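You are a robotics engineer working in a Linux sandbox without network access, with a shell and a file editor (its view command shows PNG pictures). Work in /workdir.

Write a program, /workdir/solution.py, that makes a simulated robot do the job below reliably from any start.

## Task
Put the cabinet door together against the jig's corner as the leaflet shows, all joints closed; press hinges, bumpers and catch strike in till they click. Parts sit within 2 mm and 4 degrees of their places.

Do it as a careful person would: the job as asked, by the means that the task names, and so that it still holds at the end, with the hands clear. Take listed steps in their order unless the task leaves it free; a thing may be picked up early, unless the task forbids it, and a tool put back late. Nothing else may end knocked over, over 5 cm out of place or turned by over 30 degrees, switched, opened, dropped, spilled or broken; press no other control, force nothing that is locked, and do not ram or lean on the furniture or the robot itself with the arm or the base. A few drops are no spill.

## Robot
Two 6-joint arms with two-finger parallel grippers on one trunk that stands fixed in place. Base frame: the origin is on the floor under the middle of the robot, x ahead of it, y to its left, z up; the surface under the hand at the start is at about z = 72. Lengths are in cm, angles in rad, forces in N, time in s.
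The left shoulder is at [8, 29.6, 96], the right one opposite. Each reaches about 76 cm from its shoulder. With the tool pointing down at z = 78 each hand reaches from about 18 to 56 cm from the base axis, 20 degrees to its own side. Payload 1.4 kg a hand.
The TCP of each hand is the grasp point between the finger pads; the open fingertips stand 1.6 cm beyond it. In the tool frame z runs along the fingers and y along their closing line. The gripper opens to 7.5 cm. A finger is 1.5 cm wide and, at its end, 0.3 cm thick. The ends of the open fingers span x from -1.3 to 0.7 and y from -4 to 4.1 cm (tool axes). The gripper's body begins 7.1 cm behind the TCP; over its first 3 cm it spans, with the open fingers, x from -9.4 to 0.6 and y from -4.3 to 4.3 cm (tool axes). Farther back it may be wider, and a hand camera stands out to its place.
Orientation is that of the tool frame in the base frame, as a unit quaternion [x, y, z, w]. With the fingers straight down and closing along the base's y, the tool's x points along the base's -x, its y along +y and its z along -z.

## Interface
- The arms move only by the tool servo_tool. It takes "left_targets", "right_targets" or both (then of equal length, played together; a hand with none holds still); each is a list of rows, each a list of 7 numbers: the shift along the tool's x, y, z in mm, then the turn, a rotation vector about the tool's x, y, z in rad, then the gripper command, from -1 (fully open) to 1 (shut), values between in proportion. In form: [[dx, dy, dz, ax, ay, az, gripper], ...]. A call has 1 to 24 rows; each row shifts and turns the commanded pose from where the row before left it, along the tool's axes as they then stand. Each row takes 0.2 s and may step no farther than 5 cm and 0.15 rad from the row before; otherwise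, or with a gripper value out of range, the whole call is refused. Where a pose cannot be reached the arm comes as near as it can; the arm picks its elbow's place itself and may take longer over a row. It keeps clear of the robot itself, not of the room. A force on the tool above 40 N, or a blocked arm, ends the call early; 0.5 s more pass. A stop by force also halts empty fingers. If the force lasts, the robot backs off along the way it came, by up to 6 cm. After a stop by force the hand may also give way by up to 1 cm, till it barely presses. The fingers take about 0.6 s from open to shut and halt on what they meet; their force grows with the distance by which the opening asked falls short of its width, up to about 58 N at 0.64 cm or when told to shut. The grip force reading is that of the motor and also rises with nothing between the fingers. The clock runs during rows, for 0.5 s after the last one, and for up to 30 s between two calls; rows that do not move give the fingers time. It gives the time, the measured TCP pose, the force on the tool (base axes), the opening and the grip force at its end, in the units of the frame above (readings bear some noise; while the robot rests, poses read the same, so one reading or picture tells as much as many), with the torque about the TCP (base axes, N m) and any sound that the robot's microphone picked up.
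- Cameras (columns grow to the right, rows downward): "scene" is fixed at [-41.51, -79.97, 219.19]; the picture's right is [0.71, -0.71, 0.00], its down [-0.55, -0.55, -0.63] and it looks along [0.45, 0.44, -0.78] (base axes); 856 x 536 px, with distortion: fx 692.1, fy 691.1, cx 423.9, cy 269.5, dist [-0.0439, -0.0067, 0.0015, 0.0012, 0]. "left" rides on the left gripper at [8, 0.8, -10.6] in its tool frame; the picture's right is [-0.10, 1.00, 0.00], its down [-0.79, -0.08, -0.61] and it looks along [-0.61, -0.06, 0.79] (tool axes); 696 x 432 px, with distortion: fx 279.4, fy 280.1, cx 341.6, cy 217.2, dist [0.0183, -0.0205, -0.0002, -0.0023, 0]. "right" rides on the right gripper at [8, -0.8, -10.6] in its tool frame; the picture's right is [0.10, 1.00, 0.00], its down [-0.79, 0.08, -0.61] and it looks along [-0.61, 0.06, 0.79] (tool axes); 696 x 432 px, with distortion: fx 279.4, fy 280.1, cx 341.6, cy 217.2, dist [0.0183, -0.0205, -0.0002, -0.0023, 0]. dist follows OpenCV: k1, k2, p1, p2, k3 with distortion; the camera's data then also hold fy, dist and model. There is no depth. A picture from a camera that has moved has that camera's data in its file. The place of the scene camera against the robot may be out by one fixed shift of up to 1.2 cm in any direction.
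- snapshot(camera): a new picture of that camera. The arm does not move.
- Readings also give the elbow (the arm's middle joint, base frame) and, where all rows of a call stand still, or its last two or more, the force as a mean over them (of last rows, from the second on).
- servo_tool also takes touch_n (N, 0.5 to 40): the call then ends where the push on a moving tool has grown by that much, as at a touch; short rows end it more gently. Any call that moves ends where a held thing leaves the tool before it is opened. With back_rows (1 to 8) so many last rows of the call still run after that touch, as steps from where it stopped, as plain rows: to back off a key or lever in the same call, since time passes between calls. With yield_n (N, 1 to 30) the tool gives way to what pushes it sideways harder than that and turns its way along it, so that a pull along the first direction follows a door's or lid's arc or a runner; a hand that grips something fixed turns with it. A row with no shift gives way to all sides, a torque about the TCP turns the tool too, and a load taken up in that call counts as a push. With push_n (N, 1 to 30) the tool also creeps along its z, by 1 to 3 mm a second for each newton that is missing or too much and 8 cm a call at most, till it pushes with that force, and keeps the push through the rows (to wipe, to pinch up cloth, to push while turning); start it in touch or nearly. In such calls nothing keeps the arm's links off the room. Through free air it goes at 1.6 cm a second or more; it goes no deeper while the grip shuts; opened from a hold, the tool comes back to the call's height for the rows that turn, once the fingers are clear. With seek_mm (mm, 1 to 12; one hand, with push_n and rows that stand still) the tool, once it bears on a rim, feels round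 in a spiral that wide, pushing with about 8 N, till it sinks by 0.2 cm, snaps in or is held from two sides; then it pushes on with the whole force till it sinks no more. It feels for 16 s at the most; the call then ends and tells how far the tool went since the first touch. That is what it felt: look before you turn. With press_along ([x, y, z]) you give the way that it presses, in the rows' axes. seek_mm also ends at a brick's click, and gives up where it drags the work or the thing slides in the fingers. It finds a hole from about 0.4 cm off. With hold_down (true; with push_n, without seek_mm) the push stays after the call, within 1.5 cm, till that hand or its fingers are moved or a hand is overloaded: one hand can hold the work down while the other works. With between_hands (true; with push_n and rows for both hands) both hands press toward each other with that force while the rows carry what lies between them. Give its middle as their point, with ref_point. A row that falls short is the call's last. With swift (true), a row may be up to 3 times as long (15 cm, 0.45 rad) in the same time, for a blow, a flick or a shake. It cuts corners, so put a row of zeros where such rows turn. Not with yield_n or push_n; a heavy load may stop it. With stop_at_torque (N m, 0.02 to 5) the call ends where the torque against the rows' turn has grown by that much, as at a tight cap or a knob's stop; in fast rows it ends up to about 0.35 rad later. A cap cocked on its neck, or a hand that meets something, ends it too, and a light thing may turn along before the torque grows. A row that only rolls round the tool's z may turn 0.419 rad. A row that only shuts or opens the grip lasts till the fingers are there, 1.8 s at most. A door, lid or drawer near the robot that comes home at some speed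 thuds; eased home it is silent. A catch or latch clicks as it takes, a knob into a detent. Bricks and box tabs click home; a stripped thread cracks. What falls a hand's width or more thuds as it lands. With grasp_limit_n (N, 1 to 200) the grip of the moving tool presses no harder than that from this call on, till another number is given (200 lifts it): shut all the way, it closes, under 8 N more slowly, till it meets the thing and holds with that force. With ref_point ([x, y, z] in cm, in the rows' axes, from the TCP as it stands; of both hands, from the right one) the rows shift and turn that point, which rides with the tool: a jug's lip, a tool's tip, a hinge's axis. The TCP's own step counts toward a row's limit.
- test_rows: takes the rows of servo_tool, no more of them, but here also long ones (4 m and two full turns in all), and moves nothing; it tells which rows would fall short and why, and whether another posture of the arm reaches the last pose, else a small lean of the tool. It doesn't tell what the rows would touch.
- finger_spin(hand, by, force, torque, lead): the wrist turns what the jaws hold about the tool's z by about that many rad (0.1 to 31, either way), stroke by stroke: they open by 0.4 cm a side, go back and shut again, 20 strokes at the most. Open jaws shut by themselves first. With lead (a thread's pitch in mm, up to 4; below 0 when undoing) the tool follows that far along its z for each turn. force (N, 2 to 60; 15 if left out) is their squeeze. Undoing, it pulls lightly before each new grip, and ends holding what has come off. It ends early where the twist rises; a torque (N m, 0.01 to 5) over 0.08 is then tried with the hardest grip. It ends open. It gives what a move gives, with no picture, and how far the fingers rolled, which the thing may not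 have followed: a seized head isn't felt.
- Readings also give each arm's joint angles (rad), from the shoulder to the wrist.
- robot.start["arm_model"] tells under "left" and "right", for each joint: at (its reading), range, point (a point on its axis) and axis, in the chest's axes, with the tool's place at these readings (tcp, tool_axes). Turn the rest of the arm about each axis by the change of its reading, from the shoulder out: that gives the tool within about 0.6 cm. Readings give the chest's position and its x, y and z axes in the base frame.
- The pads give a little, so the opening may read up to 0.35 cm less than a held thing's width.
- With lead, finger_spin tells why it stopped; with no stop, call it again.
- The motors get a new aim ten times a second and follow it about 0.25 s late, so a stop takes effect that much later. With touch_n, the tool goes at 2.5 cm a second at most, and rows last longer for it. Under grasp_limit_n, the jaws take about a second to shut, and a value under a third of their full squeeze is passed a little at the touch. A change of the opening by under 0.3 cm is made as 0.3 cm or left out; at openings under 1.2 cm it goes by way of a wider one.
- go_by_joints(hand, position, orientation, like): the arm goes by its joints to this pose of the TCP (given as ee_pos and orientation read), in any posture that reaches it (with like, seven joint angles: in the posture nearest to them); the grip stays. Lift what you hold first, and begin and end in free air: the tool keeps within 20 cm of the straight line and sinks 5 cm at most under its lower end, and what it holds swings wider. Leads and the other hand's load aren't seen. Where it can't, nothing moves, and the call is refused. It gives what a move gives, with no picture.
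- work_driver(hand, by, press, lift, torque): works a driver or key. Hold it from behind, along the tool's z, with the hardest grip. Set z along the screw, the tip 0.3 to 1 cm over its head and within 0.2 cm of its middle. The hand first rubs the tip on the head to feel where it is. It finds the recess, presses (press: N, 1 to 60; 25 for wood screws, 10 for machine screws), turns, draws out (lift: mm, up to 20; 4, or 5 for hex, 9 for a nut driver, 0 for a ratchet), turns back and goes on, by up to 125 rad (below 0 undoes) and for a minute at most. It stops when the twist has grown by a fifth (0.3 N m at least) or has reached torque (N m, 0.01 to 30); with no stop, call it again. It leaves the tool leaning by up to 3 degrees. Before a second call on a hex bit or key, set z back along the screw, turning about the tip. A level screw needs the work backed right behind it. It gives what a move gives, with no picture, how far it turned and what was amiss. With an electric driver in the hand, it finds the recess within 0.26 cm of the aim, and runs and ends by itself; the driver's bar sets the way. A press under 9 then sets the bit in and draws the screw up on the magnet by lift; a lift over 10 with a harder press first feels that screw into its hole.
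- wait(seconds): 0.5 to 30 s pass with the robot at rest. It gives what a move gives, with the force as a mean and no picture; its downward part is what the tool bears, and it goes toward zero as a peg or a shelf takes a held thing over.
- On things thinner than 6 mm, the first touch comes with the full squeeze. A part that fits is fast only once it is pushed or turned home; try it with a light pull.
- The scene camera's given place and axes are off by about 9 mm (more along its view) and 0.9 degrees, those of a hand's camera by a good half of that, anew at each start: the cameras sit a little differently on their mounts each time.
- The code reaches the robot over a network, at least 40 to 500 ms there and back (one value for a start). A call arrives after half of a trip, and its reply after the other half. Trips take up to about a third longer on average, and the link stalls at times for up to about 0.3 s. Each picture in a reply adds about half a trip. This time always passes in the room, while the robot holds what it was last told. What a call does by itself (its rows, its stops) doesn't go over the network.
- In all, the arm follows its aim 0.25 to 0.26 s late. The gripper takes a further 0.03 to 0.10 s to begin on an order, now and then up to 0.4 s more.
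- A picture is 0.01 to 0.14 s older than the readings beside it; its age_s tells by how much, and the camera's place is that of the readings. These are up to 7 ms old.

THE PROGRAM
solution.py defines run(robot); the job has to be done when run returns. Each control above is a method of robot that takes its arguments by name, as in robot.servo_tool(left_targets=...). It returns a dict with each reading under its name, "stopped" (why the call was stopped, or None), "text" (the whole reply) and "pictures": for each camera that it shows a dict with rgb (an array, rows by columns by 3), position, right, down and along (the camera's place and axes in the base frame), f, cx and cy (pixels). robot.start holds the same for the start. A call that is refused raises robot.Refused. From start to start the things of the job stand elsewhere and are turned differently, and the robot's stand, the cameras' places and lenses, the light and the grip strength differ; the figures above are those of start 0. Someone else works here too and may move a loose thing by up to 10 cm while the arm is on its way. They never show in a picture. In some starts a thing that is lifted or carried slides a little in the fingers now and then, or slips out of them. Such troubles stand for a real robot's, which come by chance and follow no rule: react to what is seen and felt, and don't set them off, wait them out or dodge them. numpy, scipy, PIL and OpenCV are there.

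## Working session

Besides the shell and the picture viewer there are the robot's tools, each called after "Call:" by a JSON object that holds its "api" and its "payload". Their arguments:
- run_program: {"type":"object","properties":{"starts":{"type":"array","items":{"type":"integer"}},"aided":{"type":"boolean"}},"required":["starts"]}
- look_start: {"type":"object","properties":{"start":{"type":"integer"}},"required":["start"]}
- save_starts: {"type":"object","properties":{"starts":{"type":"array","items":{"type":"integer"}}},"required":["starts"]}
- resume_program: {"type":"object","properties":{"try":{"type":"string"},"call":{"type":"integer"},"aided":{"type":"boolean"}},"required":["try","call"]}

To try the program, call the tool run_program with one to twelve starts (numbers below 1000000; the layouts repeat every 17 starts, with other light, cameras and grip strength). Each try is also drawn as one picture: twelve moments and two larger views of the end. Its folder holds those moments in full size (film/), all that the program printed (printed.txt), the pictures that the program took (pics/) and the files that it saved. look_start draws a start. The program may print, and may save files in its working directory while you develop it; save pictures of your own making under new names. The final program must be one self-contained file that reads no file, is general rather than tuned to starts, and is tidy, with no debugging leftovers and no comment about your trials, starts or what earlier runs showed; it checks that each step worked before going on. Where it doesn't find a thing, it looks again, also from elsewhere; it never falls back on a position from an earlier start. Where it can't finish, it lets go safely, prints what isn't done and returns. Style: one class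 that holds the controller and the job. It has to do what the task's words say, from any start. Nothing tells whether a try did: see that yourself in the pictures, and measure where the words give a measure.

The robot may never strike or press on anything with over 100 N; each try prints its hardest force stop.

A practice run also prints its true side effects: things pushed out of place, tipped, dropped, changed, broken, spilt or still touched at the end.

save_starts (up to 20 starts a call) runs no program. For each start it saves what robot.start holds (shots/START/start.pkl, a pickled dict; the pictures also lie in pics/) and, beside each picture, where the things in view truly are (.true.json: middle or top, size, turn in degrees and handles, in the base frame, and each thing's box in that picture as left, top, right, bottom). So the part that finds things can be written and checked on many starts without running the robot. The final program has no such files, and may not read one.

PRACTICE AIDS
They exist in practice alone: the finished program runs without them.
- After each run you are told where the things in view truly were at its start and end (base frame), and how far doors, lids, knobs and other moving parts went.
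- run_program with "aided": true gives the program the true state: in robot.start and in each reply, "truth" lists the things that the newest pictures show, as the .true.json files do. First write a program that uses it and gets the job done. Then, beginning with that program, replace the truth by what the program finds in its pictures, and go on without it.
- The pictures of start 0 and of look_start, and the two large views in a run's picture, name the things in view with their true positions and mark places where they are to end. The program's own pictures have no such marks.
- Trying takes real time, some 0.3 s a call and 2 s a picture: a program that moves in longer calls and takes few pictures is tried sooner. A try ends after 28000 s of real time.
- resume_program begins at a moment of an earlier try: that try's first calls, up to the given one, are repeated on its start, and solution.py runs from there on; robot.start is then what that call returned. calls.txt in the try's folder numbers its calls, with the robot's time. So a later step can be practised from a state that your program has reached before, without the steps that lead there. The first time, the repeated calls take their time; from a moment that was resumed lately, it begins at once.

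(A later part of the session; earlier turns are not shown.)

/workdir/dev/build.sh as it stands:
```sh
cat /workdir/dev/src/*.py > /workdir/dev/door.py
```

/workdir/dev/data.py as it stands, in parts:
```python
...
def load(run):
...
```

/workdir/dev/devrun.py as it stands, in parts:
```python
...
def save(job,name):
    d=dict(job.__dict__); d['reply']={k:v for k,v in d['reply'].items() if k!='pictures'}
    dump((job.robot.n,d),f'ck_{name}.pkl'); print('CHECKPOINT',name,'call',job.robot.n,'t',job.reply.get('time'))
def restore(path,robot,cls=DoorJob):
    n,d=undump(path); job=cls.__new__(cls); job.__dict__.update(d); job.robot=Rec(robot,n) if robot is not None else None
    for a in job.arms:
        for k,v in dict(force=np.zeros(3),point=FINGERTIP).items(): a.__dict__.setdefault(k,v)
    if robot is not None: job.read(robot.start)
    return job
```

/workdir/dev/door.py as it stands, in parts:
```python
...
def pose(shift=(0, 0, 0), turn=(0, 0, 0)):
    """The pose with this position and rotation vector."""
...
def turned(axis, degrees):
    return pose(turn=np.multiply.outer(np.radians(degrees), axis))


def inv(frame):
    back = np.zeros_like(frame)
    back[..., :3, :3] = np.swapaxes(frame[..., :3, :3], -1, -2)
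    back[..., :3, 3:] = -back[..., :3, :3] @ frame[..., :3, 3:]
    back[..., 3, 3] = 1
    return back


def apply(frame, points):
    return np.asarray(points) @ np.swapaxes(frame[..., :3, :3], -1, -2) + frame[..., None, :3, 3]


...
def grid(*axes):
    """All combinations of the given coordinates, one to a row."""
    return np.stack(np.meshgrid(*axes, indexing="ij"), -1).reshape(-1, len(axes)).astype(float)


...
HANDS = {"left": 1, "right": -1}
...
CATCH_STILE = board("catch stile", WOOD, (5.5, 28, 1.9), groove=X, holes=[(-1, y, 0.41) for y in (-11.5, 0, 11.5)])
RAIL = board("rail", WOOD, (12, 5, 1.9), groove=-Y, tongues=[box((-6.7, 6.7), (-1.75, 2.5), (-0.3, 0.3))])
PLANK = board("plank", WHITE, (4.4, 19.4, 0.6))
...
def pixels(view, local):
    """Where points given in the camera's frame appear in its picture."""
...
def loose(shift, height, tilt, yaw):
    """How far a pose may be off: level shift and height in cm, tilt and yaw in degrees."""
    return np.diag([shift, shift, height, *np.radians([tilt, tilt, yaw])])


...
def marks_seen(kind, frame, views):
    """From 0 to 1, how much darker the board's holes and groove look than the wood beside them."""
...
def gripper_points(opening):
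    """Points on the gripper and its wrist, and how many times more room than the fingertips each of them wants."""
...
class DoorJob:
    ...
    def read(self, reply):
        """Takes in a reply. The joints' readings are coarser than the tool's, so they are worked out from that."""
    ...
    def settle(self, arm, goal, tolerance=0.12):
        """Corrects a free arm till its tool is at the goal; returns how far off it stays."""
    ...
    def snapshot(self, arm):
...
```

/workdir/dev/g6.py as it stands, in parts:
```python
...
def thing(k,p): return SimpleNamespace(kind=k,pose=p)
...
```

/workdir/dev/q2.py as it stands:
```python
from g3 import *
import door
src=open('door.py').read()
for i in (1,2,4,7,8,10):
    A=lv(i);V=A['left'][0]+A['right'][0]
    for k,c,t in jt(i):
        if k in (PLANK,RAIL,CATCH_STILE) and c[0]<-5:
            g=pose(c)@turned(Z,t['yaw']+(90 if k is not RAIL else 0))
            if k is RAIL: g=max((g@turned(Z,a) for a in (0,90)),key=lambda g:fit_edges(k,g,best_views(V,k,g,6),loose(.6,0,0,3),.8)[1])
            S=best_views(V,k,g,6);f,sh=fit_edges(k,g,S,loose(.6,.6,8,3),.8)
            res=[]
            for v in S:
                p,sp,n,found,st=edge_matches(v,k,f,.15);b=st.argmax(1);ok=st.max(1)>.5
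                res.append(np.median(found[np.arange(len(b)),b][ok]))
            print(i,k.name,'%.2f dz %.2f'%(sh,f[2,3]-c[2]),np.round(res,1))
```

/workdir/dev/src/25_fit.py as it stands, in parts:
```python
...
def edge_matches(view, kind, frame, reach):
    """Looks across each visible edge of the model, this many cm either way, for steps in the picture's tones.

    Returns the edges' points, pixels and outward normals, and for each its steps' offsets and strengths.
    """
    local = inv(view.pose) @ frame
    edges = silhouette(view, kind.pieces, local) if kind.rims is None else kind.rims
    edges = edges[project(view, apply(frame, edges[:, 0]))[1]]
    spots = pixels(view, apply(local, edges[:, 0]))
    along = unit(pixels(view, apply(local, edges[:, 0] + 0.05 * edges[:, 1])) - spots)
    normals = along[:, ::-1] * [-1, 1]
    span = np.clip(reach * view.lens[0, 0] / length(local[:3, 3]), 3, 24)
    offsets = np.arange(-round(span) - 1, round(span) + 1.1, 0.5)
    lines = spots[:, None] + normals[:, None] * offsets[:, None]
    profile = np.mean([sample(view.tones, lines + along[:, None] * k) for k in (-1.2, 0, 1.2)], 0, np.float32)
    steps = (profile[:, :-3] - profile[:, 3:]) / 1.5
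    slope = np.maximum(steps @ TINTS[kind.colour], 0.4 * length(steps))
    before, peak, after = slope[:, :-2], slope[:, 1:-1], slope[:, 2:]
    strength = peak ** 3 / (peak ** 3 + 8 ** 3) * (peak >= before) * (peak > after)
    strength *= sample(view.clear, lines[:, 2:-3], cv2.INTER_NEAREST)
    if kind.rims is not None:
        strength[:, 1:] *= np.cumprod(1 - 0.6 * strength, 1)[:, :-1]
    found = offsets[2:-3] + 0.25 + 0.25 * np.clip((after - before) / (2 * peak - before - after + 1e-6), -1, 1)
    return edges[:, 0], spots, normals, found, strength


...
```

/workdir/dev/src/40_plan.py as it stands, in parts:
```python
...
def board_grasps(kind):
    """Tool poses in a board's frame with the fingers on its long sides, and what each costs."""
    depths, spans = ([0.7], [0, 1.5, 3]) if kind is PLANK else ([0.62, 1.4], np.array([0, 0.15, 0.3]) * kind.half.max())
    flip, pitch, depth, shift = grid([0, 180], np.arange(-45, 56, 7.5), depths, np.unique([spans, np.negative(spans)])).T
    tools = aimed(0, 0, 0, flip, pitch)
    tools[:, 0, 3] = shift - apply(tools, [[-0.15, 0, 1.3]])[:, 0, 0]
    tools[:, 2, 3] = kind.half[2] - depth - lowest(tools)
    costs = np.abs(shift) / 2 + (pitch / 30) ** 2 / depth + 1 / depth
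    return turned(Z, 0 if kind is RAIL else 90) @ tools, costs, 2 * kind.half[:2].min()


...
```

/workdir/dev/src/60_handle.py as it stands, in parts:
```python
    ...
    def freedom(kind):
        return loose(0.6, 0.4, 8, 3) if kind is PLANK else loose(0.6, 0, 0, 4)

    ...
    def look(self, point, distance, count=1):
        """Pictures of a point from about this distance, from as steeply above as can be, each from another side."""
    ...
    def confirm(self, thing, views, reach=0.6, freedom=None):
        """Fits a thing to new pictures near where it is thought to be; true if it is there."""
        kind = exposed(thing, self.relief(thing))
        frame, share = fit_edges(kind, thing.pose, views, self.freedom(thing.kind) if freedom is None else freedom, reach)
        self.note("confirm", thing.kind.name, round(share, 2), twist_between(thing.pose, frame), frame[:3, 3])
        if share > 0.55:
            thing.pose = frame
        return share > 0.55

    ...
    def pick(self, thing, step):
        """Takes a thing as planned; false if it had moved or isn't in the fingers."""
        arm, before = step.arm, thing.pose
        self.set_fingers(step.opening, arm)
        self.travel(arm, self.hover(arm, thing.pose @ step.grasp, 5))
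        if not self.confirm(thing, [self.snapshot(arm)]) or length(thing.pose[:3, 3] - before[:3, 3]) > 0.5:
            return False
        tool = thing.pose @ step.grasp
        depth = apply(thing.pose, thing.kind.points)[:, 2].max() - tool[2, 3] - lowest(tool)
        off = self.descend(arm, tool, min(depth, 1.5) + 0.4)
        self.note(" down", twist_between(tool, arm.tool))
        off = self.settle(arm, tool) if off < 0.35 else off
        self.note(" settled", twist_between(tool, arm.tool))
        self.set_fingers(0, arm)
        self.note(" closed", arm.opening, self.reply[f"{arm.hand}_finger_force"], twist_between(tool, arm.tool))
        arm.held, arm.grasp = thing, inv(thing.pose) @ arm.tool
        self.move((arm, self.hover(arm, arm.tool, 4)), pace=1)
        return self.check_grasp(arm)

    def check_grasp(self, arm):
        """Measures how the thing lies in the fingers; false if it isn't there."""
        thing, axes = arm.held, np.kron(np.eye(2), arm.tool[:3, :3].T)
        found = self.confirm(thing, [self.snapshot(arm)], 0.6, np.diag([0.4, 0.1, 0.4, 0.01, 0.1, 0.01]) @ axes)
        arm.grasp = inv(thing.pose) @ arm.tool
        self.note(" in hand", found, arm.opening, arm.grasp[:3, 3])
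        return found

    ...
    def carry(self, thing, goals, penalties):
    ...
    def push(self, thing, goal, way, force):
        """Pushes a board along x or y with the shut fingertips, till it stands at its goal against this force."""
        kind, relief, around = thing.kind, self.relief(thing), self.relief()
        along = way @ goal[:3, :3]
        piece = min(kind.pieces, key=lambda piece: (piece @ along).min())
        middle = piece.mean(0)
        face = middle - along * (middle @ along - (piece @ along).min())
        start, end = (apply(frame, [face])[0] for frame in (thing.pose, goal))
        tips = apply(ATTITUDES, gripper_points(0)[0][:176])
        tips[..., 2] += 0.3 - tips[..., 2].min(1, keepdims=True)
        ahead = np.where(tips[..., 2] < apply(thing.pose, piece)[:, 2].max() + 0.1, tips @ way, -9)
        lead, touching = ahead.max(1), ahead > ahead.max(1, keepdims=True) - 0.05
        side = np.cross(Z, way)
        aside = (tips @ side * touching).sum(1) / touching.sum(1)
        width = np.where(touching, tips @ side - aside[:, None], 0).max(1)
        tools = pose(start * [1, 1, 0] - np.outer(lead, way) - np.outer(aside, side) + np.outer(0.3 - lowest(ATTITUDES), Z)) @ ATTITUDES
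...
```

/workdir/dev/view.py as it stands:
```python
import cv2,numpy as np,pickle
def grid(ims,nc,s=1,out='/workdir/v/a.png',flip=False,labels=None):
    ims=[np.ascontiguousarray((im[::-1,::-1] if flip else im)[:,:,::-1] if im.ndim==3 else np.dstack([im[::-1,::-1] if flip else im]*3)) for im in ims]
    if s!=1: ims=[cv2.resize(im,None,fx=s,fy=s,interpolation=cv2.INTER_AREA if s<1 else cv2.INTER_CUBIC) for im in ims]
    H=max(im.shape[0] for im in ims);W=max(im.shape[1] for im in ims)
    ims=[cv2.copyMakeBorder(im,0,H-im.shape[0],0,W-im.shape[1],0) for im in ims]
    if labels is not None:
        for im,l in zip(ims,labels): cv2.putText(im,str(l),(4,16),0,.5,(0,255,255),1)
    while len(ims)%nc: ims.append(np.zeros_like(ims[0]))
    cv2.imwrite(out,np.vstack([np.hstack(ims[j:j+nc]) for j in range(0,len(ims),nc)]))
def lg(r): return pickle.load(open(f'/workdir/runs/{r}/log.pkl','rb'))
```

View /workdir/v/a.png

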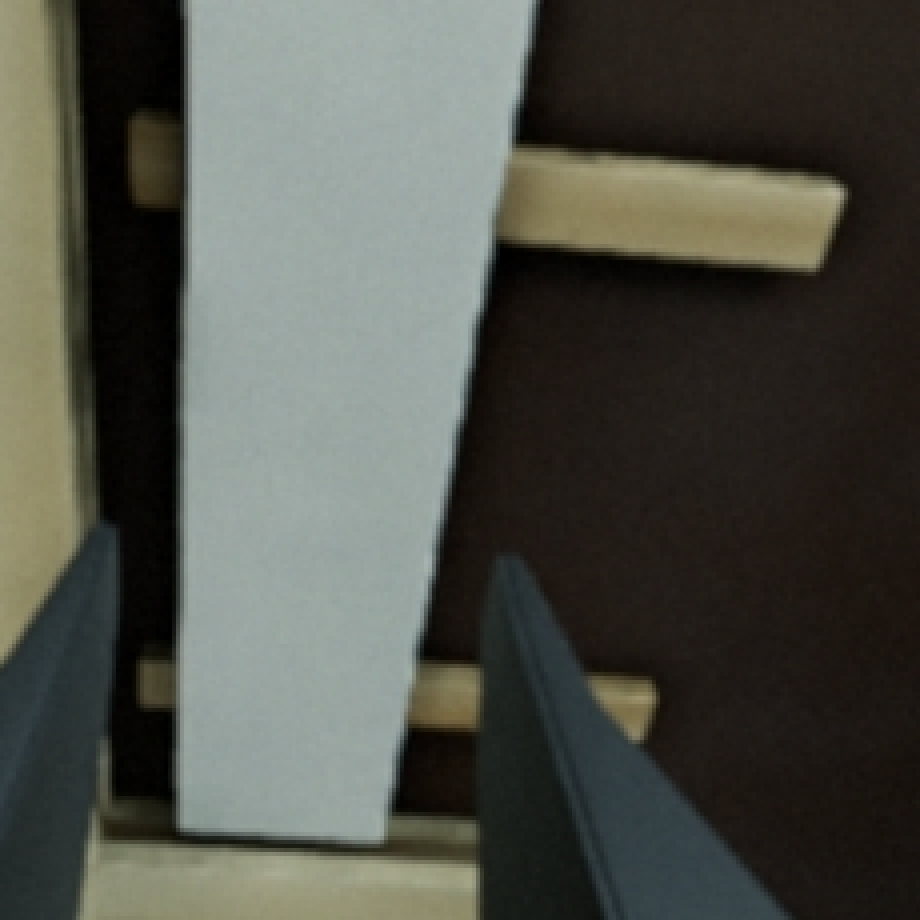

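```bash
cd /workdir; python - <<'E'
p='dev/src/25_fit.py';s=open(p).read()
s=s.replace("""    steps = (profile[:, :-3] - profile[:, 3:]) / 1.5
""","""    steps = (profile[:, :-3] - profile[:, 3:]) / 1.5
    # The lens blurs in linear light, so an edge lies nearer to its bright side than the steepest step does.
    light = profile[:, :-3, 0] + profile[:, 3:, 0]
    steps[..., 0] *= 1.1 * light / (ndimage.maximum_filter1d(light, 11) + 1)
""")
open(p,'w').write(s)
E
sh dev/build.sh; cd dev; python q2.py
```

```text
1 catch stile 0.96 dz -0.01 [-0.3 -0.2  0.1 -0.2 -0.3 -0.2]
1 plank 0.82 dz 0.06 [-0.5  0.2  0.3  0.4 -0.8  0.3]
1 plank 0.92 dz 0.21 [-0.   0.2  0.5  0.3  0.3  0.3]
1 plank 0.95 dz 0.18 [ 0.4  0.1  0.  -0.2 -0.   0.1]
1 rail 0.95 dz -0.09 [-0.  -0.  -0.1 -0.  -0.1 -0. ]
2 catch stile 0.94 dz -0.02 [-0.4 -0.3 -0.2 -0.3 -0.2 -0.3]
2 plank 0.98 dz 0.04 [-0.1  0.  -0.2 -0.5 -0.1 -0.1]
2 plank 0.97 dz 0.02 [-0.3  0.1 -0.1 -0.1 -0.1 -0.3]
2 plank 0.97 dz 0.05 [-0.  -0.1 -0.3  0.1 -0.  -0. ]
2 rail 0.86 dz -0.05 [-0.1 -0.1 -0.3  0.  -0.1 -0.1]
4 catch stile 0.98 dz 0.01 [-0.1 -0.1 -0.3 -0.1 -0.3 -0.3]
4 plank 0.98 dz 0.09 [ 0.  -0.  -0.  -0.1 -0.2 -0. ]
4 plank 0.98 dz 0.03 [-0.  -0.1 -0.1 -0.1 -0.1 -0.3]
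4 plank 0.99 dz 0.05 [-0.1 -0.4 -0.1 -0.3 -0.3 -0.1]
4 rail 0.87 dz -0.05 [-0.3  0.1 -0.3 -0.3 -0.1  0.2]
7 catch stile 0.96 dz -0.06 [-0.1 -0.1 -0.  -0.  -0.1 -0.3]
7 plank 0.99 dz 0.19 [ 0.2 -0.1  0.1 -0.1  0.2 -0.1]
7 plank 0.96 dz 0.10 [ 0.4 -0.1  0.1  0.4  0.1 -0.2]
7 plank 0.96 dz 0.11 [-0.1  0.2  0.1 -0.1 -0.5  0. ]
7 rail 0.96 dz -0.09 [-0.1 -0.3 -0.1 -0.2 -0.1 -0.2]
8 catch stile 0.98 dz -0.02 [-0.1 -0.1  0.  -0.  -0.2 -0.1]
8 plank 0.98 dz 0.13 [ 0.1 -0.1  0.2 -0.3 -0.1 -0. ]
8 plank 0.85 dz 0.06 [ 0.1 -0.3  0.1  0.   0.1  0.3]
8 plank 0.97 dz 0.05 [ 0.5  0.2  0.1 -0.   0.4  0.3]
8 rail 0.80 dz -0.10 [ 0.   0.3  0.   0.2 -0.5 -0.2]
10 catch stile 0.96 dz -0.04 [-0.2 -0.4 -0.3 -0.2 -0.1 -0.1]
10 plank 0.90 dz 0.13 [0.3 0.7 0.4 0.3 0.2 0.2]
10 plank 0.88 dz 0.15 [0.3 0.5 1.  0.3 0.2 0.5]
10 plank 0.89 dz 0.23 [0.3 1.1 0.2 0.1 0.6 0.2]
10 rail 0.85 dz -0.09 [ 0.2  0.1  0.1 -0.1  0.1 -0. ]
```

```bash
cd /workdir; python - <<'E'
p='dev/src/60_handle.py';s=open(p).read()
s=s.replace("self.freedom(thing.kind) if freedom is None else freedom, reach)","loose(0.6, 0, 0, 4) if freedom is None else freedom, reach)")
s=s.replace("""        middle = piece.mean(0)
        face = middle - along * (middle @ along - (piece @ along).min())
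""","""        face = along * (piece @ along).min() - 0.6 * (X + Y - way) @ goal[:3, :3]
""")
open(p,'w').write(s)
p='dev/src/40_plan.py';s=open(p).read()
s=s.replace("([0.7], [0, 1.5, 3]) if kind is PLANK","([0.7], [0, 1.5, 3, 8.4]) if kind is PLANK")
s=s.replace("costs = np.abs(shift) / 2 +","costs = np.abs(shift) / 3 +")
open(p,'w').write(s)
E
sh dev/build.sh; cat > solution.py <<'E'
import sys; sys.path.insert(0,'/workdir/dev')
from devrun import *
def run(robot):
    j=restore('/workdir/runs/017_start7/ck_a.pkl',robot)
    def seat(t,goal,ways):
        for way in ways:
            a=j.push(t,goal,way,5); j.confirm(t,[j.snapshot(a)])
    P=sorted([t for t in j.things if t.kind is PLANK],key=lambda t:-t.pose[1,3])
    for t,x0,y0,x,w in zip(P,(-9,-13,-16.05),(-15.3,-15.3,-16.9),(-6.95,-11.35,-15.75),((Y,X),(Y,X),(X,Y,X))):
        j.carry(t,pose(grid([x0],[y0],[.92])),np.array([0]))
        seat(t,pose([x,-13.95,.92]),w)
    j.read(j.robot.wait(seconds=.5));save(j,'b')
    R=max([t for t in j.things if t.kind is RAIL],key=lambda t:t.pose[1,3])
    j.carry(R,pose(grid([-12.7],[-27.2],[.95]))@turned(Z,180),np.array([0]))
    seat(R,pose([-11.5,-25.4,.95])@turned(Z,180),(Y,X))
    j.read(j.robot.wait(seconds=.5));save(j,'c')
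    t=[t for t in j.things if t.kind is CATCH_STILE][0]
    j.carry(t,pose(grid([-21.8],[-14.5],[.95])),np.array([0]))
    seat(t,pose([-20.25,-14,.95]),(Y,X))
    j.read(j.robot.wait(seconds=.5));save(j,'d')
E
```

```text
(no output)
```

Call:
{"api": "resume_program", "payload": {"try": "017_start7", "call": 182}}

```text
start 7: the program crashed; ended at 581 s after 199 calls; force stops 0; side effects: none; picture: runs/018_start7/film.png
truly, at the start (base frame, cm): hinge stile middle [40.6, 30.8, 72.9], turned -1.0 degrees; catch stile middle [37.5, 21.2, 72.9], turned -179.0 degrees; door rail middle [30.2, 39.6, 72.9], turned -101.0 degrees; door rail middle [54.0, 41.6, 72.9], turned -90.0 degrees; door plank middle [34.0, -21.6, 73.2], turned 4.0 degrees; door plank middle [35.8, -28.9, 73.2], turned 4.0 degrees; door plank middle [33.3, -36.6, 73.2], turned -4.0 degrees; cup hinge middle [52.1, -35.3, 73.1], turned 18.0 degrees; cup hinge middle [59.2, -45.1, 73.1], turned 178.0 degrees; press-in bumper middle [38.7, -44.2, 72.7], turned -24.0 degrees; catch strike middle [51.4, -28.1, 72.9], turned -115.0 degrees; press-in bumper middle [65.3, -31.5, 72.7], turned -179.0 degrees; leg socket middle [32.5, -58.5, 74.0], turned -97.0 degrees; leg socket middle [41.5, -58.5, 74.0], turned -82.0 degrees; leg socket middle [32.5, -67.5, 74.0], turned -85.0 degrees; leg socket middle [41.5, -67.5, 74.0], turned -93.0 degrees
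truly, at the end (base frame, cm): hinge stile middle [49.0, 0.0, 73.5], turned -90.0 degrees; catch stile middle [37.1, 20.7, 72.9], turned 180.0 degrees; door rail middle [40.2, 11.5, 73.5], turned -90.0 degrees; door rail middle [40.2, -12.1, 73.5], turned -90.0 degrees; door plank middle [44.8, 0.1, 73.5], turned 90.0 degrees; door plank middle [40.4, 0.1, 73.5], turned 90.0 degrees; door plank middle [35.9, 0.1, 73.5], turned -90.0 degrees; cup hinge middle [52.1, -35.3, 73.1], turned 18.0 degrees; cup hinge middle [59.2, -45.1, 73.1], turned 178.0 degrees; press-in bumper middle [38.7, -44.2, 72.7], turned -24.0 degrees; catch strike middle [51.4, -28.1, 72.9], turned -115.0 degrees; press-in bumper middle [65.3, -31.5, 72.7], turned -179.0 degrees; door leaflet middle [63.4, 2.5, 85.3], turned -90.0 degrees
h rail [1. 0. 0.] right cost 2.4 tool [ 0.26  0.   -0.97] [-0. -1. -0.] travel 1.21 [-0.07 -0.04 -0.01]
[543]  slid [ 0.26  0.26  0.19  0.   -0.01  0.  ] [-1.5, -0.2, -1.6] None
[544]  pushed [ 0.36  0.27  0.18  0.   -0.01  0.  ] [-7.1, -0.2, 3.6] None
[548] confirm rail 0.69 [ 0.11 -0.18  0.    0.    0.    0.01] [-11.39 -26.16   0.95]
CHECKPOINT c call 355 t 548.9
[549] plan catch stile right cost 9.5 5.3 stop 0 of 1 [-21.8  -14.5    0.95] tool z [ 0.71  0.01 -0.71] at [-0.   -3.13  1.08]
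[556] confirm catch stile 0.84 [0.13 0.14 0.   0.   0.   0.  ] [-14.09   7.35   0.35]
[561]  down [ 0.05  0.16  0.45  0.02 -0.01 -0.  ]
[561]  settled [ 0.05  0.16  0.45  0.02 -0.01 -0.  ]
[563]  closed 5.44 50.8 [ 0.08  0.23  0.43  0.01 -0.01 -0.  ]
[565] confirm catch stile 0.53 [-0.15  0.12  0.08  0.01  0.    0.  ] [-14.5    6.7    3.37]
[565]  in hand False 5.44 [-0.23 -3.04  1.51]
[565] plan catch stile right cost 8.7 4.6 stop 0 of 1 [-21.8  -14.5    0.95] tool z [ 0.7  -0.01 -0.72] at [-0.   -1.03  1.08]
[568] confirm catch stile 0.13 [ 0.08 -0.25  0.    0.   -0.   -0.02] [-12.15   6.84   7.46]
[568] plan catch stile right cost 9.9 5.7 stop 0 of 1 [-21.8  -14.5    0.95] tool z [ 0.79  0.01 -0.62] at [-0.   -3.22  0.98]
[571] confirm catch stile 0.14 [-0.05  0.28  0.   -0.   -0.    0.03] [-12.31   7.09  11.81]
[571] plan catch stile right cost 9.4 5.2 stop 0 of 1 [-21.8  -14.5    0.95] tool z [ 0.78 -0.   -0.62] at [-0.   -3.13  1.08]
[574] confirm catch stile 0.12 [-0.02  0.55  0.   -0.    0.    0.05] [-12.2    7.33  14.99]
[574] plan catch stile right cost 10.0 5.8 stop 0 of 1 [-21.8  -14.5    0.95] tool z [ 0.86 -0.   -0.52] at [-0.   -3.22  0.98]
[578] confirm catch stile 0.27 [-0.03  0.23  0.   -0.   -0.    0.02] [-12.26   6.75  19.11]
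[578] plan catch stile right cost 10.0 5.8 stop 0 of 1 [-21.8  -14.5    0.95] tool z [ 0.91 -0.   -0.41] at [-0.   -3.22  0.98]
[581] confirm catch stile 0.08 [ 0.04  0.2   0.   -0.    0.    0.01] [-12.48   6.52  23.57]
Traceback (most recent call last):
  File "solution.py", line 18, in run
    j.carry(t,pose(grid([-21.8],[-14.5],[.95])),np.array([0]))
    ~~~~~~~^^^^^^^^^^^^^^^^^^^^^^^^^^^^^^^^^^^^^^^^^^^^^^^^^^^
  File "/workdir/dev/door.py", line 1281, in carry
    raise RuntimeError("carry")
RuntimeError: carry
```

```bash
cd /workdir; cat runs/018_start7/printed.txt | cut -c1-200 | grep -v "settled\|in hand\| down\|closed" | head -80
```

```text
[280] plan plank right cost 3.7 2.5 stop 0 of 2 [ -9.   -15.3    0.92] tool z [-0. -0. -1.] at [-0.   -0.15  1.2 ]
[290] confirm plank 0.95 [-0.01 -0.01  0.    0.   -0.   -0.  ] [-17.73 -35.53   0.73]
[298] confirm plank 0.93 [ 0.04  0.05  0.21  0.   -0.02 -0.  ] [-17.45 -35.4    4.86]
[303] confirm plank 0.89 [-0.03  0.09 -0.05 -0.   -0.   -0.  ] [ -9.01 -15.21   3.91]
[308]  put [ 0.04  0.07  0.24  0.   -0.   -0.  ]
[311] confirm plank 0.95 [ 0.03  0.47  0.    0.    0.   -0.  ] [ -8.97 -14.83   0.92]
[320]  push plank [0. 1. 0.] right cost 2.7 tool [-0.07  0.25 -0.97] [-0.97 -0.26 -0.  ] travel 0.88 [-0.09 -0.01 -0.16]
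[321]  slid [ 0.25  0.24  0.11  0.   -0.   -0.  ] [-1.6, -1.7, 1.1] None
[323]  pushed [ 0.21  0.36  0.16  0.01 -0.01 -0.  ] [2.2, -4.4, -4.2] None
[326] confirm plank 0.6 [-0.06  0.06  0.    0.    0.   -0.  ] [ -9.03 -13.89   0.92]
[338]  push plank [1. 0. 0.] right cost 2.4 tool [ 0.26  0.   -0.97] [-0. -1. -0.] travel 2.08 [ 0.05 -0.11  0.1 ]
[340]  slid [ 0.28 -0.03  0.34  0.   -0.01  0.  ] [-1.6, -2.0, 0.6] None
[342]  pushed [ 0.44 -0.03  0.25  0.   -0.01 -0.  ] [-6.3, -2.0, -0.3] None
[345] confirm plank 0.78 [ 0.1  0.   0.   0.   0.  -0. ] [ -6.84 -13.89   0.92]
[345] plan plank right cost 3.8 2.6 stop 0 of 2 [-13.   -15.3    0.92] tool z [ 0.13 -0.02 -0.99] at [-0.   -0.32  1.26]
[351] confirm plank 0.95 [ 0.07 -0.07  0.    0.    0.   -0.  ] [-15.84 -42.9    0.76]
[358] confirm plank 0.93 [-0.22 -0.05  0.02  0.   -0.01  0.01] [-15.94 -42.9    4.73]
[363] confirm plank 0.93 [-0.03  0.07 -0.02 -0.    0.   -0.  ] [-13.14 -15.15   3.89]
[368]  put [ 0.03  0.03  0.09  0.   -0.   -0.  ]
[371] confirm plank 0.95 [-0.04  0.4   0.    0.    0.    0.  ] [-13.04 -14.9    0.92]
[380]  push plank [0. 1. 0.] right cost 2.7 tool [-0.07  0.25 -0.97] [-0.97 -0.26 -0.  ] travel 0.95 [ 0.03 -0.02  0.04]
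[381]  slid [ 0.13  0.25  0.19  0.01 -0.01  0.  ] [-0.2, -2.4, 2.5] None
[383]  pushed [ 0.16  0.35  0.22  0.01 -0.   -0.  ] [-0.2, -4.5, 1.8] None
[386] confirm plank 0.69 [ 0.09 -0.05  0.    0.    0.   -0.02] [-12.95 -14.     0.92]
[395]  push plank [1. 0. 0.] right cost 2.5 tool [ 0.26  0.25 -0.93] [-0.   -0.97 -0.26] travel 1.61 [0.1  0.07 0.16]
[397]  slid [ 0.24  0.24  0.34  0.   -0.    0.  ] [-2.2, -2.2, -0.2] None
[399]  pushed [ 0.42  0.23  0.31  0.01 -0.01  0.  ] [-4.2, 1.2, 0.3] None
[402] confirm plank 0.66 [-0.04  0.    0.    0.    0.    0.02] [-11.38 -14.     0.92]
[402] plan plank right cost 8.5 6.8 stop 0 of 2 [-16.05 -16.9    0.92] tool z [-0.26 -0.   -0.96] at [-0.   -8.59  1.38]
[409] confirm plank 0.93 [ 0.18  0.02  0.    0.   -0.   -0.  ] [-18.24 -50.45   0.8 ]
[422] confirm plank 0.87 [-0.11 -0.    0.16  0.   -0.01 -0.01] [-18.48 -50.52   4.57]
[427] confirm plank 0.9 [ 0.02 -0.08  0.03  0.   -0.   -0.  ] [-16.22 -17.1    3.78]
[431]  put [-0.09  0.05  0.08  0.    0.    0.  ]
[434] confirm plank 0.92 [-0.14 -0.    0.    0.    0.   -0.  ] [-16.19 -16.9    0.92]
[442]  push plank [1. 0. 0.] right cost 3.1 tool [ 0.35  0.35 -0.87] [-0.71  0.71 -0.  ] travel 0.44 [-0.04  0.01  0.02]
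[444]  slid [ 0.19  0.16  0.2  -0.   -0.   -0.  ] [0.2, 0.9, -1.8] None
[445]  pushed [ 0.39  0.08  0.22  0.   -0.01 -0.01] [-4.9, 0.7, 0.8] None
[448] confirm plank 0.45 [-0.2  -0.09  0.    0.    0.   -0.02] [-15.95 -16.99   0.92]
[455]  push plank [0. 1. 0.] right cost 2.5 tool [ 0.18  0.18 -0.97] [-0.71  0.71 -0.  ] travel 2.95 [0.02 0.06 0.1 ]
[458]  slid [ 0.17  0.25  0.21  0.01  0.   -0.  ] [0.4, -1.4, -0.1] None
[459]  pushed [ 0.21  0.4   0.13  0.01 -0.01  0.01] [0.3, -4.4, 0.2] None
[462] confirm plank 0.86 [-0.22  0.06  0.    0.    0.    0.  ] [-15.97 -13.89   0.92]
[468]  push plank [1. 0. 0.] right cost 3.0 tool [ 0.35  0.35 -0.87] [-0.71  0.71 -0.  ] travel 0.22 [-0.06  0.05 -0.04]
[470]  slid [ 0.19  0.22  0.16 -0.   -0.   -0.  ] [-2.5, -0.6, 1.0] None
[471]  pushed [ 0.42  0.14  0.21  0.   -0.01 -0.  ] [-5.2, 0.0, 1.0] None
[474] confirm plank 0.63 [-0.28  0.08  0.    0.    0.   -0.03] [-16.03 -13.81   0.92]
CHECKPOINT b call 315 t 475.7
[476] plan rail left cost 3.7 2.3 stop 0 of 1 [-12.7  -27.2    0.95] tool z [ 0.26 -0.   -0.97] at [1.38 0.   1.24]
[487] confirm rail 0.94 [ 0.08 -0.01  0.    0.    0.    0.  ] [ 2.36 27.55  0.35]
[494] confirm rail 0.89 [ 0.04 -0.08  0.01 -0.   -0.    0.  ] [ 2.19 27.36  3.91]
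[502] confirm rail 0.72 [ 0.12  0.02  0.12  0.01 -0.04  0.01] [-12.77 -27.04   3.82]
[508]  put [-0.07  0.13  0.45  0.   -0.   -0.  ]
[512] confirm rail 0.94 [-0.18  0.17  0.    0.    0.   -0.01] [-12.88 -27.03   0.95]
[526]  push rail [0. 1. 0.] right cost 4.5 tool [-0.07  0.25 -0.97] [-0.97 -0.26 -0.  ] travel 1.63 [ 0.05  0.01 -0.02]
[528]  slid [ 0.31 -0.52  0.13 -0.01 -0.   -0.01] [-0.2, -4.3, 2.0] None
[529]  pushed [ 0.27 -0.41  0.15 -0.01 -0.   -0.01] [3.0, -7.4, 2.4] None
[532] confirm rail 0.65 [ 0.18 -0.16  0.    0.    0.    0.  ] [-12.7  -25.98   0.95]
[541]  push rail [1. 0. 0.] right cost 2.4 tool [ 0.26  0.   -0.97] [-0. -1. -0.] travel 1.21 [-0.07 -0.04 -0.01]
[543]  slid [ 0.26  0.26  0.19  0.   -0.01  0.  ] [-1.5, -0.2, -1.6] None
[544]  pushed [ 0.36  0.27  0.18  0.   -0.01  0.  ] [-7.1, -0.2, 3.6] None
[548] confirm rail 0.69 [ 0.11 -0.18  0.    0.    0.    0.01] [-11.39 -26.16   0.95]
CHECKPOINT c call 355 t 548.9
[549] plan catch stile right cost 9.5 5.3 stop 0 of 1 [-21.8  -14.5    0.95] tool z [ 0.71  0.01 -0.71] at [-0.   -3.13  1.08]
[556] confirm catch stile 0.84 [0.13 0.14 0.   0.   0.   0.  ] [-14.09   7.35   0.35]
[565] confirm catch stile 0.53 [-0.15  0.12  0.08  0.01  0.    0.  ] [-14.5    6.7    3.37]
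[565] plan catch stile right cost 8.7 4.6 stop 0 of 1 [-21.8  -14.5    0.95] tool z [ 0.7  -0.01 -0.72] at [-0.   -1.03  1.08]
[568] confirm catch stile 0.13 [ 0.08 -0.25  0.    0.   -0.   -0.02] [-12.15   6.84   7.46]
[568] plan catch stile right cost 9.9 5.7 stop 0 of 1 [-21.8  -14.5    0.95] tool z [ 0.79  0.01 -0.62] at [-0.   -3.22  0.98]
[571] confirm catch stile 0.14 [-0.05  0.28  0.   -0.   -0.    0.03] [-12.31   7.09  11.81]
[571] plan catch stile right cost 9.4 5.2 stop 0 of 1 [-21.8  -14.5    0.95] tool z [ 0.78 -0.   -0.62] at [-0.   -3.13  1.08]
[574] confirm catch stile 0.12 [-0.02  0.55  0.   -0.    0.    0.05] [-12.2    7.33  14.99]
[574] plan catch stile right cost 10.0 5.8 stop 0 of 1 [-21.8  -14.5    0.95] tool z [ 0.86 -0.   -0.52] at [-0.   -3.22  0.98]
[578] confirm catch stile 0.27 [-0.03  0.23  0.   -0.   -0.    0.02] [-12.26   6.75  19.11]
[578] plan catch stile right cost 10.0 5.8 stop 0 of 1 [-21.8  -14.5    0.95] tool z [ 0.91 -0.   -0.41] at [-0.   -3.22  0.98]
[581] confirm catch stile 0.08 [ 0.04  0.2   0.   -0.    0.    0.01] [-12.48   6.52  23.57]
Traceback (most recent call last):
```

```bash
cd /workdir; ls runs/018_start7/pics | grep png | tr '\n' ' '; cd dev; python - <<'E'
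from view import *
import glob
F=sorted(glob.glob('/workdir/runs/018_start7/pics/*.png'))
ims=[cv2.imread(f)[:,:,::-1] for f in F[-11:-5]]
grid(ims,2,labels=[f[-14:] for f in F[-11:-5]])
E
```

```text
224_right.png 231_right.png 234_right.png 241_right.png 251_right.png 265_right.png 268_right.png 275_right.png 277_right.png 284_right.png 294_right.png 305_right.png 308_right.png 322_right.png 324_right.png 330_right.png 341_right.png 351_right.png 361_right.png 366_left.png 372_left.png 375_left.png 383_left.png 394_right.png 404_right.png 408_right.png 416_right.png 419_right.png 422_right.png 425_right.png 429_right.png 432_right.png 
```

View /workdir/v/a.png

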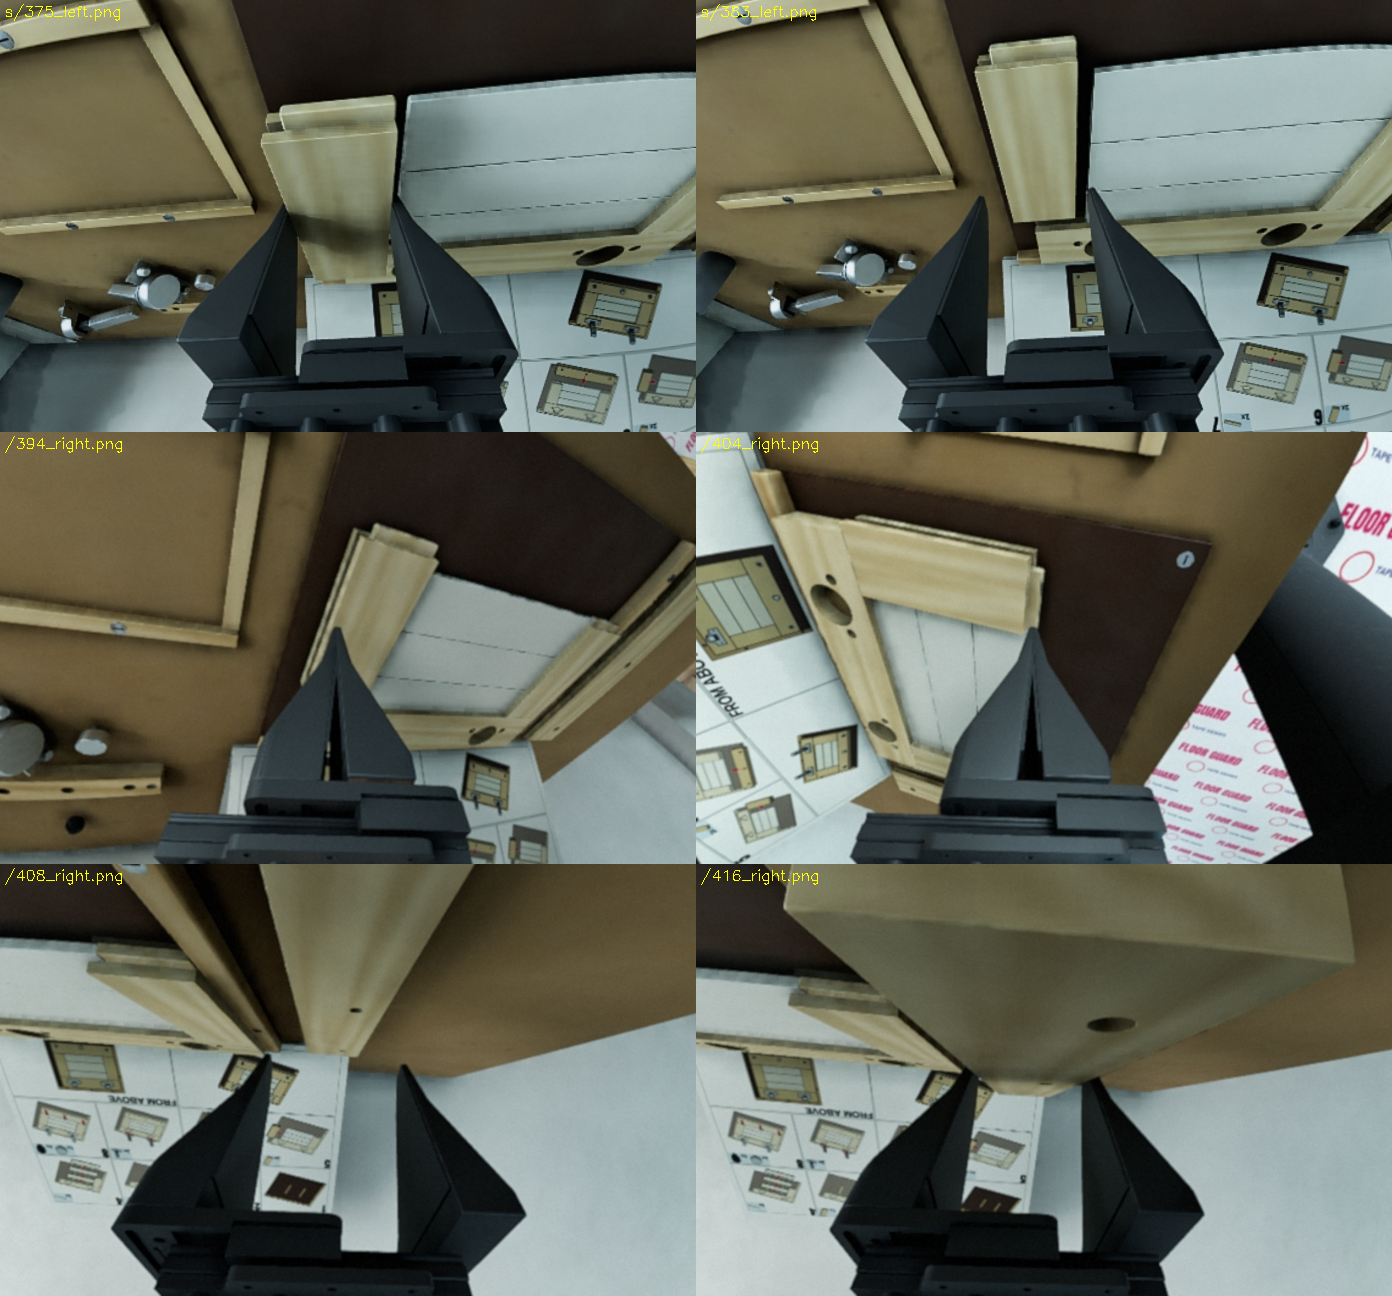

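```bash
cd /workdir/dev; cat > q3.py <<'E'
from devrun import *
from view import grid as show
ims=[]
for k in (0,3,7,10):
    s=pickle.load(open(f'/workdir/shots/{k}/start.pkl','rb'));p=s['pictures']['scene']
    v=SimpleNamespace(lens=np.array([[p['f'],0,p['cx']],[0,p['fy'],p['cy']],[0,0,1]]),distortion=np.array(p['dist'],float))
    C=np.eye(4);C[:3,:3]=np.column_stack([p['right'],p['down'],p['along']]);C[:3,3]=p['position']
    for h in HANDS:
        T=pose(s[h+'_ee_pos'],Rotation.from_quat(s[h+'_orientation']).as_rotvec())
        P=pixels(v,apply(inv(C)@T,gripper_points(7.5)[0]));c=np.round(pixels(v,apply(inv(C)@T,[[0,0,-9]]))[0]).astype(int)
        im=cv2.copyMakeBorder(p['rgb'],60,60,60,60,0)[c[1]:c[1]+120,c[0]:c[0]+120];im=cv2.resize(im,None,fx=3,fy=3,interpolation=cv2.INTER_CUBIC)
        for q in (P[176:]-c+60)*3: cv2.circle(im,tuple(np.round(q).astype(int)),1,(255,0,0),-1)
        ims.append(im)
show(ims,4)
E
python q3.py
```

```text
(no output)
```

View /workdir/v/a.png

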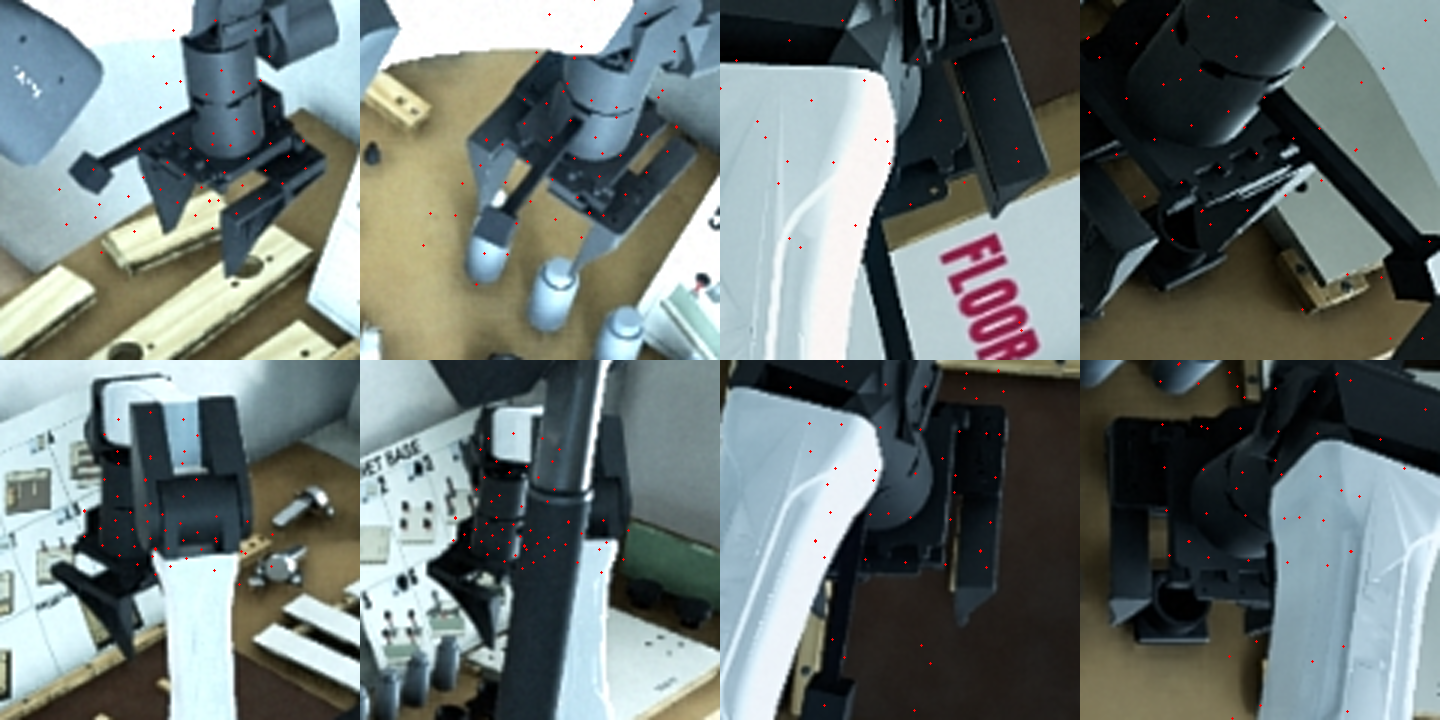

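```bash
cd /workdir; python - <<'E'
p='dev/src/60_handle.py';s=open(p).read()
s=s.replace("""        off = self.settle(arm, tool) if off < 0.35 else off
""","""        off = self.settle(arm, tool, 0.15)
""")
s=s.replace("""        return self.check_grasp(arm)

""","""        self.check_grasp(arm)
        return abs(arm.opening - step.width) < 0.4

""")
open(p,'w').write(s)
E
sh dev/build.sh; cat > solution.py <<'E'
import sys; sys.path.insert(0,'/workdir/dev')
from devrun import *
def run(robot):
    j=restore('/workdir/runs/018_start7/ck_b.pkl',robot)
    def seat(t,goal,ways):
        for way in ways:
            a=j.push(t,goal,way,5); j.confirm(t,[j.snapshot(a)])
    R=max([t for t in j.things if t.kind is RAIL],key=lambda t:t.pose[1,3])
    V=j.look(R.pose[:3,3],22,2)
    print([(marks_seen(RAIL,R.pose@turned(Z,a),V)) for a in (0,180)])
    R.pose=R.pose@turned(Z,180)
    j.carry(R,pose(grid([-12.7],[-27.2],[.95]))@turned(Z,180),np.array([0]))
    seat(R,pose([-11.5,-25.4,.95])@turned(Z,180),(Y,X))
    j.read(j.robot.wait(seconds=.5));save(j,'c')
    t=[t for t in j.things if t.kind is CATCH_STILE][0]
    j.carry(t,pose(grid([-21.8],[-14.5],[.95])),np.array([0]))
    seat(t,pose([-20.25,-14,.95]),(Y,X))
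    j.read(j.robot.wait(seconds=.5));save(j,'d')
E
```

```text
(no output)
```

Call:
{"api": "resume_program", "payload": {"try": "018_start7", "call": 315}}

```text
start 7: the program crashed; ended at 616 s after 85 calls; force stops 0; side effects: pd catch stile is still touched; picture: runs/019_start7/film.png
truly, at the start (base frame, cm): hinge stile middle [40.6, 30.8, 72.9], turned -1.0 degrees; catch stile middle [37.5, 21.2, 72.9], turned -179.0 degrees; door rail middle [30.2, 39.6, 72.9], turned -101.0 degrees; door rail middle [54.0, 41.6, 72.9], turned -90.0 degrees; door plank middle [34.0, -21.6, 73.2], turned 4.0 degrees; door plank middle [35.8, -28.9, 73.2], turned 4.0 degrees; door plank middle [33.3, -36.6, 73.2], turned -4.0 degrees; cup hinge middle [52.1, -35.3, 73.1], turned 18.0 degrees; cup hinge middle [59.2, -45.1, 73.1], turned 178.0 degrees; press-in bumper middle [38.7, -44.2, 72.7], turned -24.0 degrees; catch strike middle [51.4, -28.1, 72.9], turned -115.0 degrees; press-in bumper middle [65.3, -31.5, 72.7], turned -179.0 degrees; leg socket middle [32.5, -58.5, 74.0], turned -97.0 degrees; leg socket middle [41.5, -58.5, 74.0], turned -82.0 degrees; leg socket middle [32.5, -67.5, 74.0], turned -85.0 degrees; leg socket middle [41.5, -67.5, 74.0], turned -93.0 degrees
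truly, at the end (base frame, cm): hinge stile middle [49.0, 0.0, 73.5], turned -90.0 degrees; catch stile middle [35.0, 20.2, 80.0], turned -179.0 degrees; door rail middle [40.2, 11.5, 73.5], turned -90.0 degrees; door rail middle [40.2, -11.3, 73.5], turned 90.0 degrees; door plank middle [44.8, 0.1, 73.5], turned 90.0 degrees; door plank middle [40.4, 0.1, 73.5], turned 90.0 degrees; door plank middle [35.9, 0.1, 73.5], turned -90.0 degrees; cup hinge middle [52.1, -35.3, 73.1], turned 18.0 degrees; cup hinge middle [59.2, -45.1, 73.1], turned 178.0 degrees; press-in bumper middle [38.7, -44.2, 72.7], turned -24.0 degrees; catch strike middle [51.4, -28.1, 72.9], turned -115.0 degrees; press-in bumper middle [65.3, -31.5, 72.7], turned -179.0 degrees; door leaflet middle [63.4, 2.5, 85.3], turned -90.0 degrees
.43 0.02 1.14]
[556]  put [ 0.07 -0.12  0.35 -0.   -0.01 -0.  ]
[559] confirm rail 0.9 [ 0.19 -0.17  0.    0.    0.   -0.01] [-12.51 -27.37   0.95]
[575]  push rail [0. 1. 0.] right cost 4.5 tool [-0.07  0.25 -0.97] [-0.97 -0.26 -0.  ] travel 1.96 [ 0.02  0.07 -0.08]
[577]  slid [ 0.23  0.14  0.14  0.   -0.   -0.  ] [-4.4, -3.1, 1.7] None
[579]  pushed [ 0.19  0.3   0.2   0.01 -0.   -0.  ] [2.3, -4.6, 1.1] None
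[582] confirm rail 0.5 [ 0.09 -0.42  0.    0.    0.   -0.02] [-12.42 -25.83   0.95]
[590]  push rail [1. 0. 0.] right cost 2.4 tool [ 0.26  0.   -0.97] [-0. -1. -0.] travel 1.01 [-0.03 -0.06  0.04]
[592]  slid [ 0.27  0.09  0.16 -0.   -0.    0.  ] [-2.2, -1.0, 1.0] None
[594]  pushed [ 0.35  0.12  0.18  0.   -0.01 -0.  ] [-5.3, 0.5, 1.4] None
[597] confirm rail 0.53 [ 0.08 -0.1   0.    0.    0.    0.04] [-11.42 -25.5    0.95]
CHECKPOINT c call 388 t 598.3
[598] plan catch stile right cost 9.5 5.3 stop 0 of 1 [-21.8  -14.5    0.95] tool z [ 0.71  0.01 -0.71] at [-0.   -3.13  1.08]
[605] confirm catch stile 0.86 [0.18 0.13 0.   0.   0.   0.  ] [-14.04   7.34   0.35]
[609]  down [ 0.05  0.   -0.33 -0.    0.    0.  ]
[610]  settled [ 0.04 -0.01  0.12  0.    0.   -0.  ]
[612]  closed 5.44 51.5 [ 0.03  0.05  0.29  0.    0.   -0.  ]
[613] confirm catch stile 0.51 [-0.18 -0.01  0.1   0.    0.01  0.01] [-14.47   6.93   3.69]
[613]  in hand False 5.44 [-0.05 -3.1   1.37]
[616] STOPPED None ["right hand out of reach, approached as far as the arm can: row 3 (row 3: the arm would meet the robot's body; short by 0.9 cm and 0.0 rad)"]
Traceback (most recent call last):
  File "solution.py", line 16, in run
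    j.carry(t,pose(grid([-21.8],[-14.5],[.95])),np.array([0]))
    ~~~~~~~^^^^^^^^^^^^^^^^^^^^^^^^^^^^^^^^^^^^^^^^^^^^^^^^^^^
  File "/workdir/dev/door.py", line 1279, in carry
    self.put(step)
    ~~~~~~~~^^^^^^
  File "/workdir/dev/door.py", line 1264, in put
    self.travel(arm, self.hover(arm, step.release @ arm.grasp, 3))
    ~~~~~~~~~~~^^^^^^^^^^^^^^^^^^^^^^^^^^^^^^^^^^^^^^^^^^^^^^^^^^^
  File "/workdir/dev/door.py", line 1138, in travel
    self.go(arm, goal)
    ~~~~~~~^^^^^^^^^^^
  File "/workdir/dev/door.py", line 1144, in go
    raise RuntimeError(f"the {arm.hand} hand was {self.reply['stopped']}")
RuntimeError: the right hand was None
```

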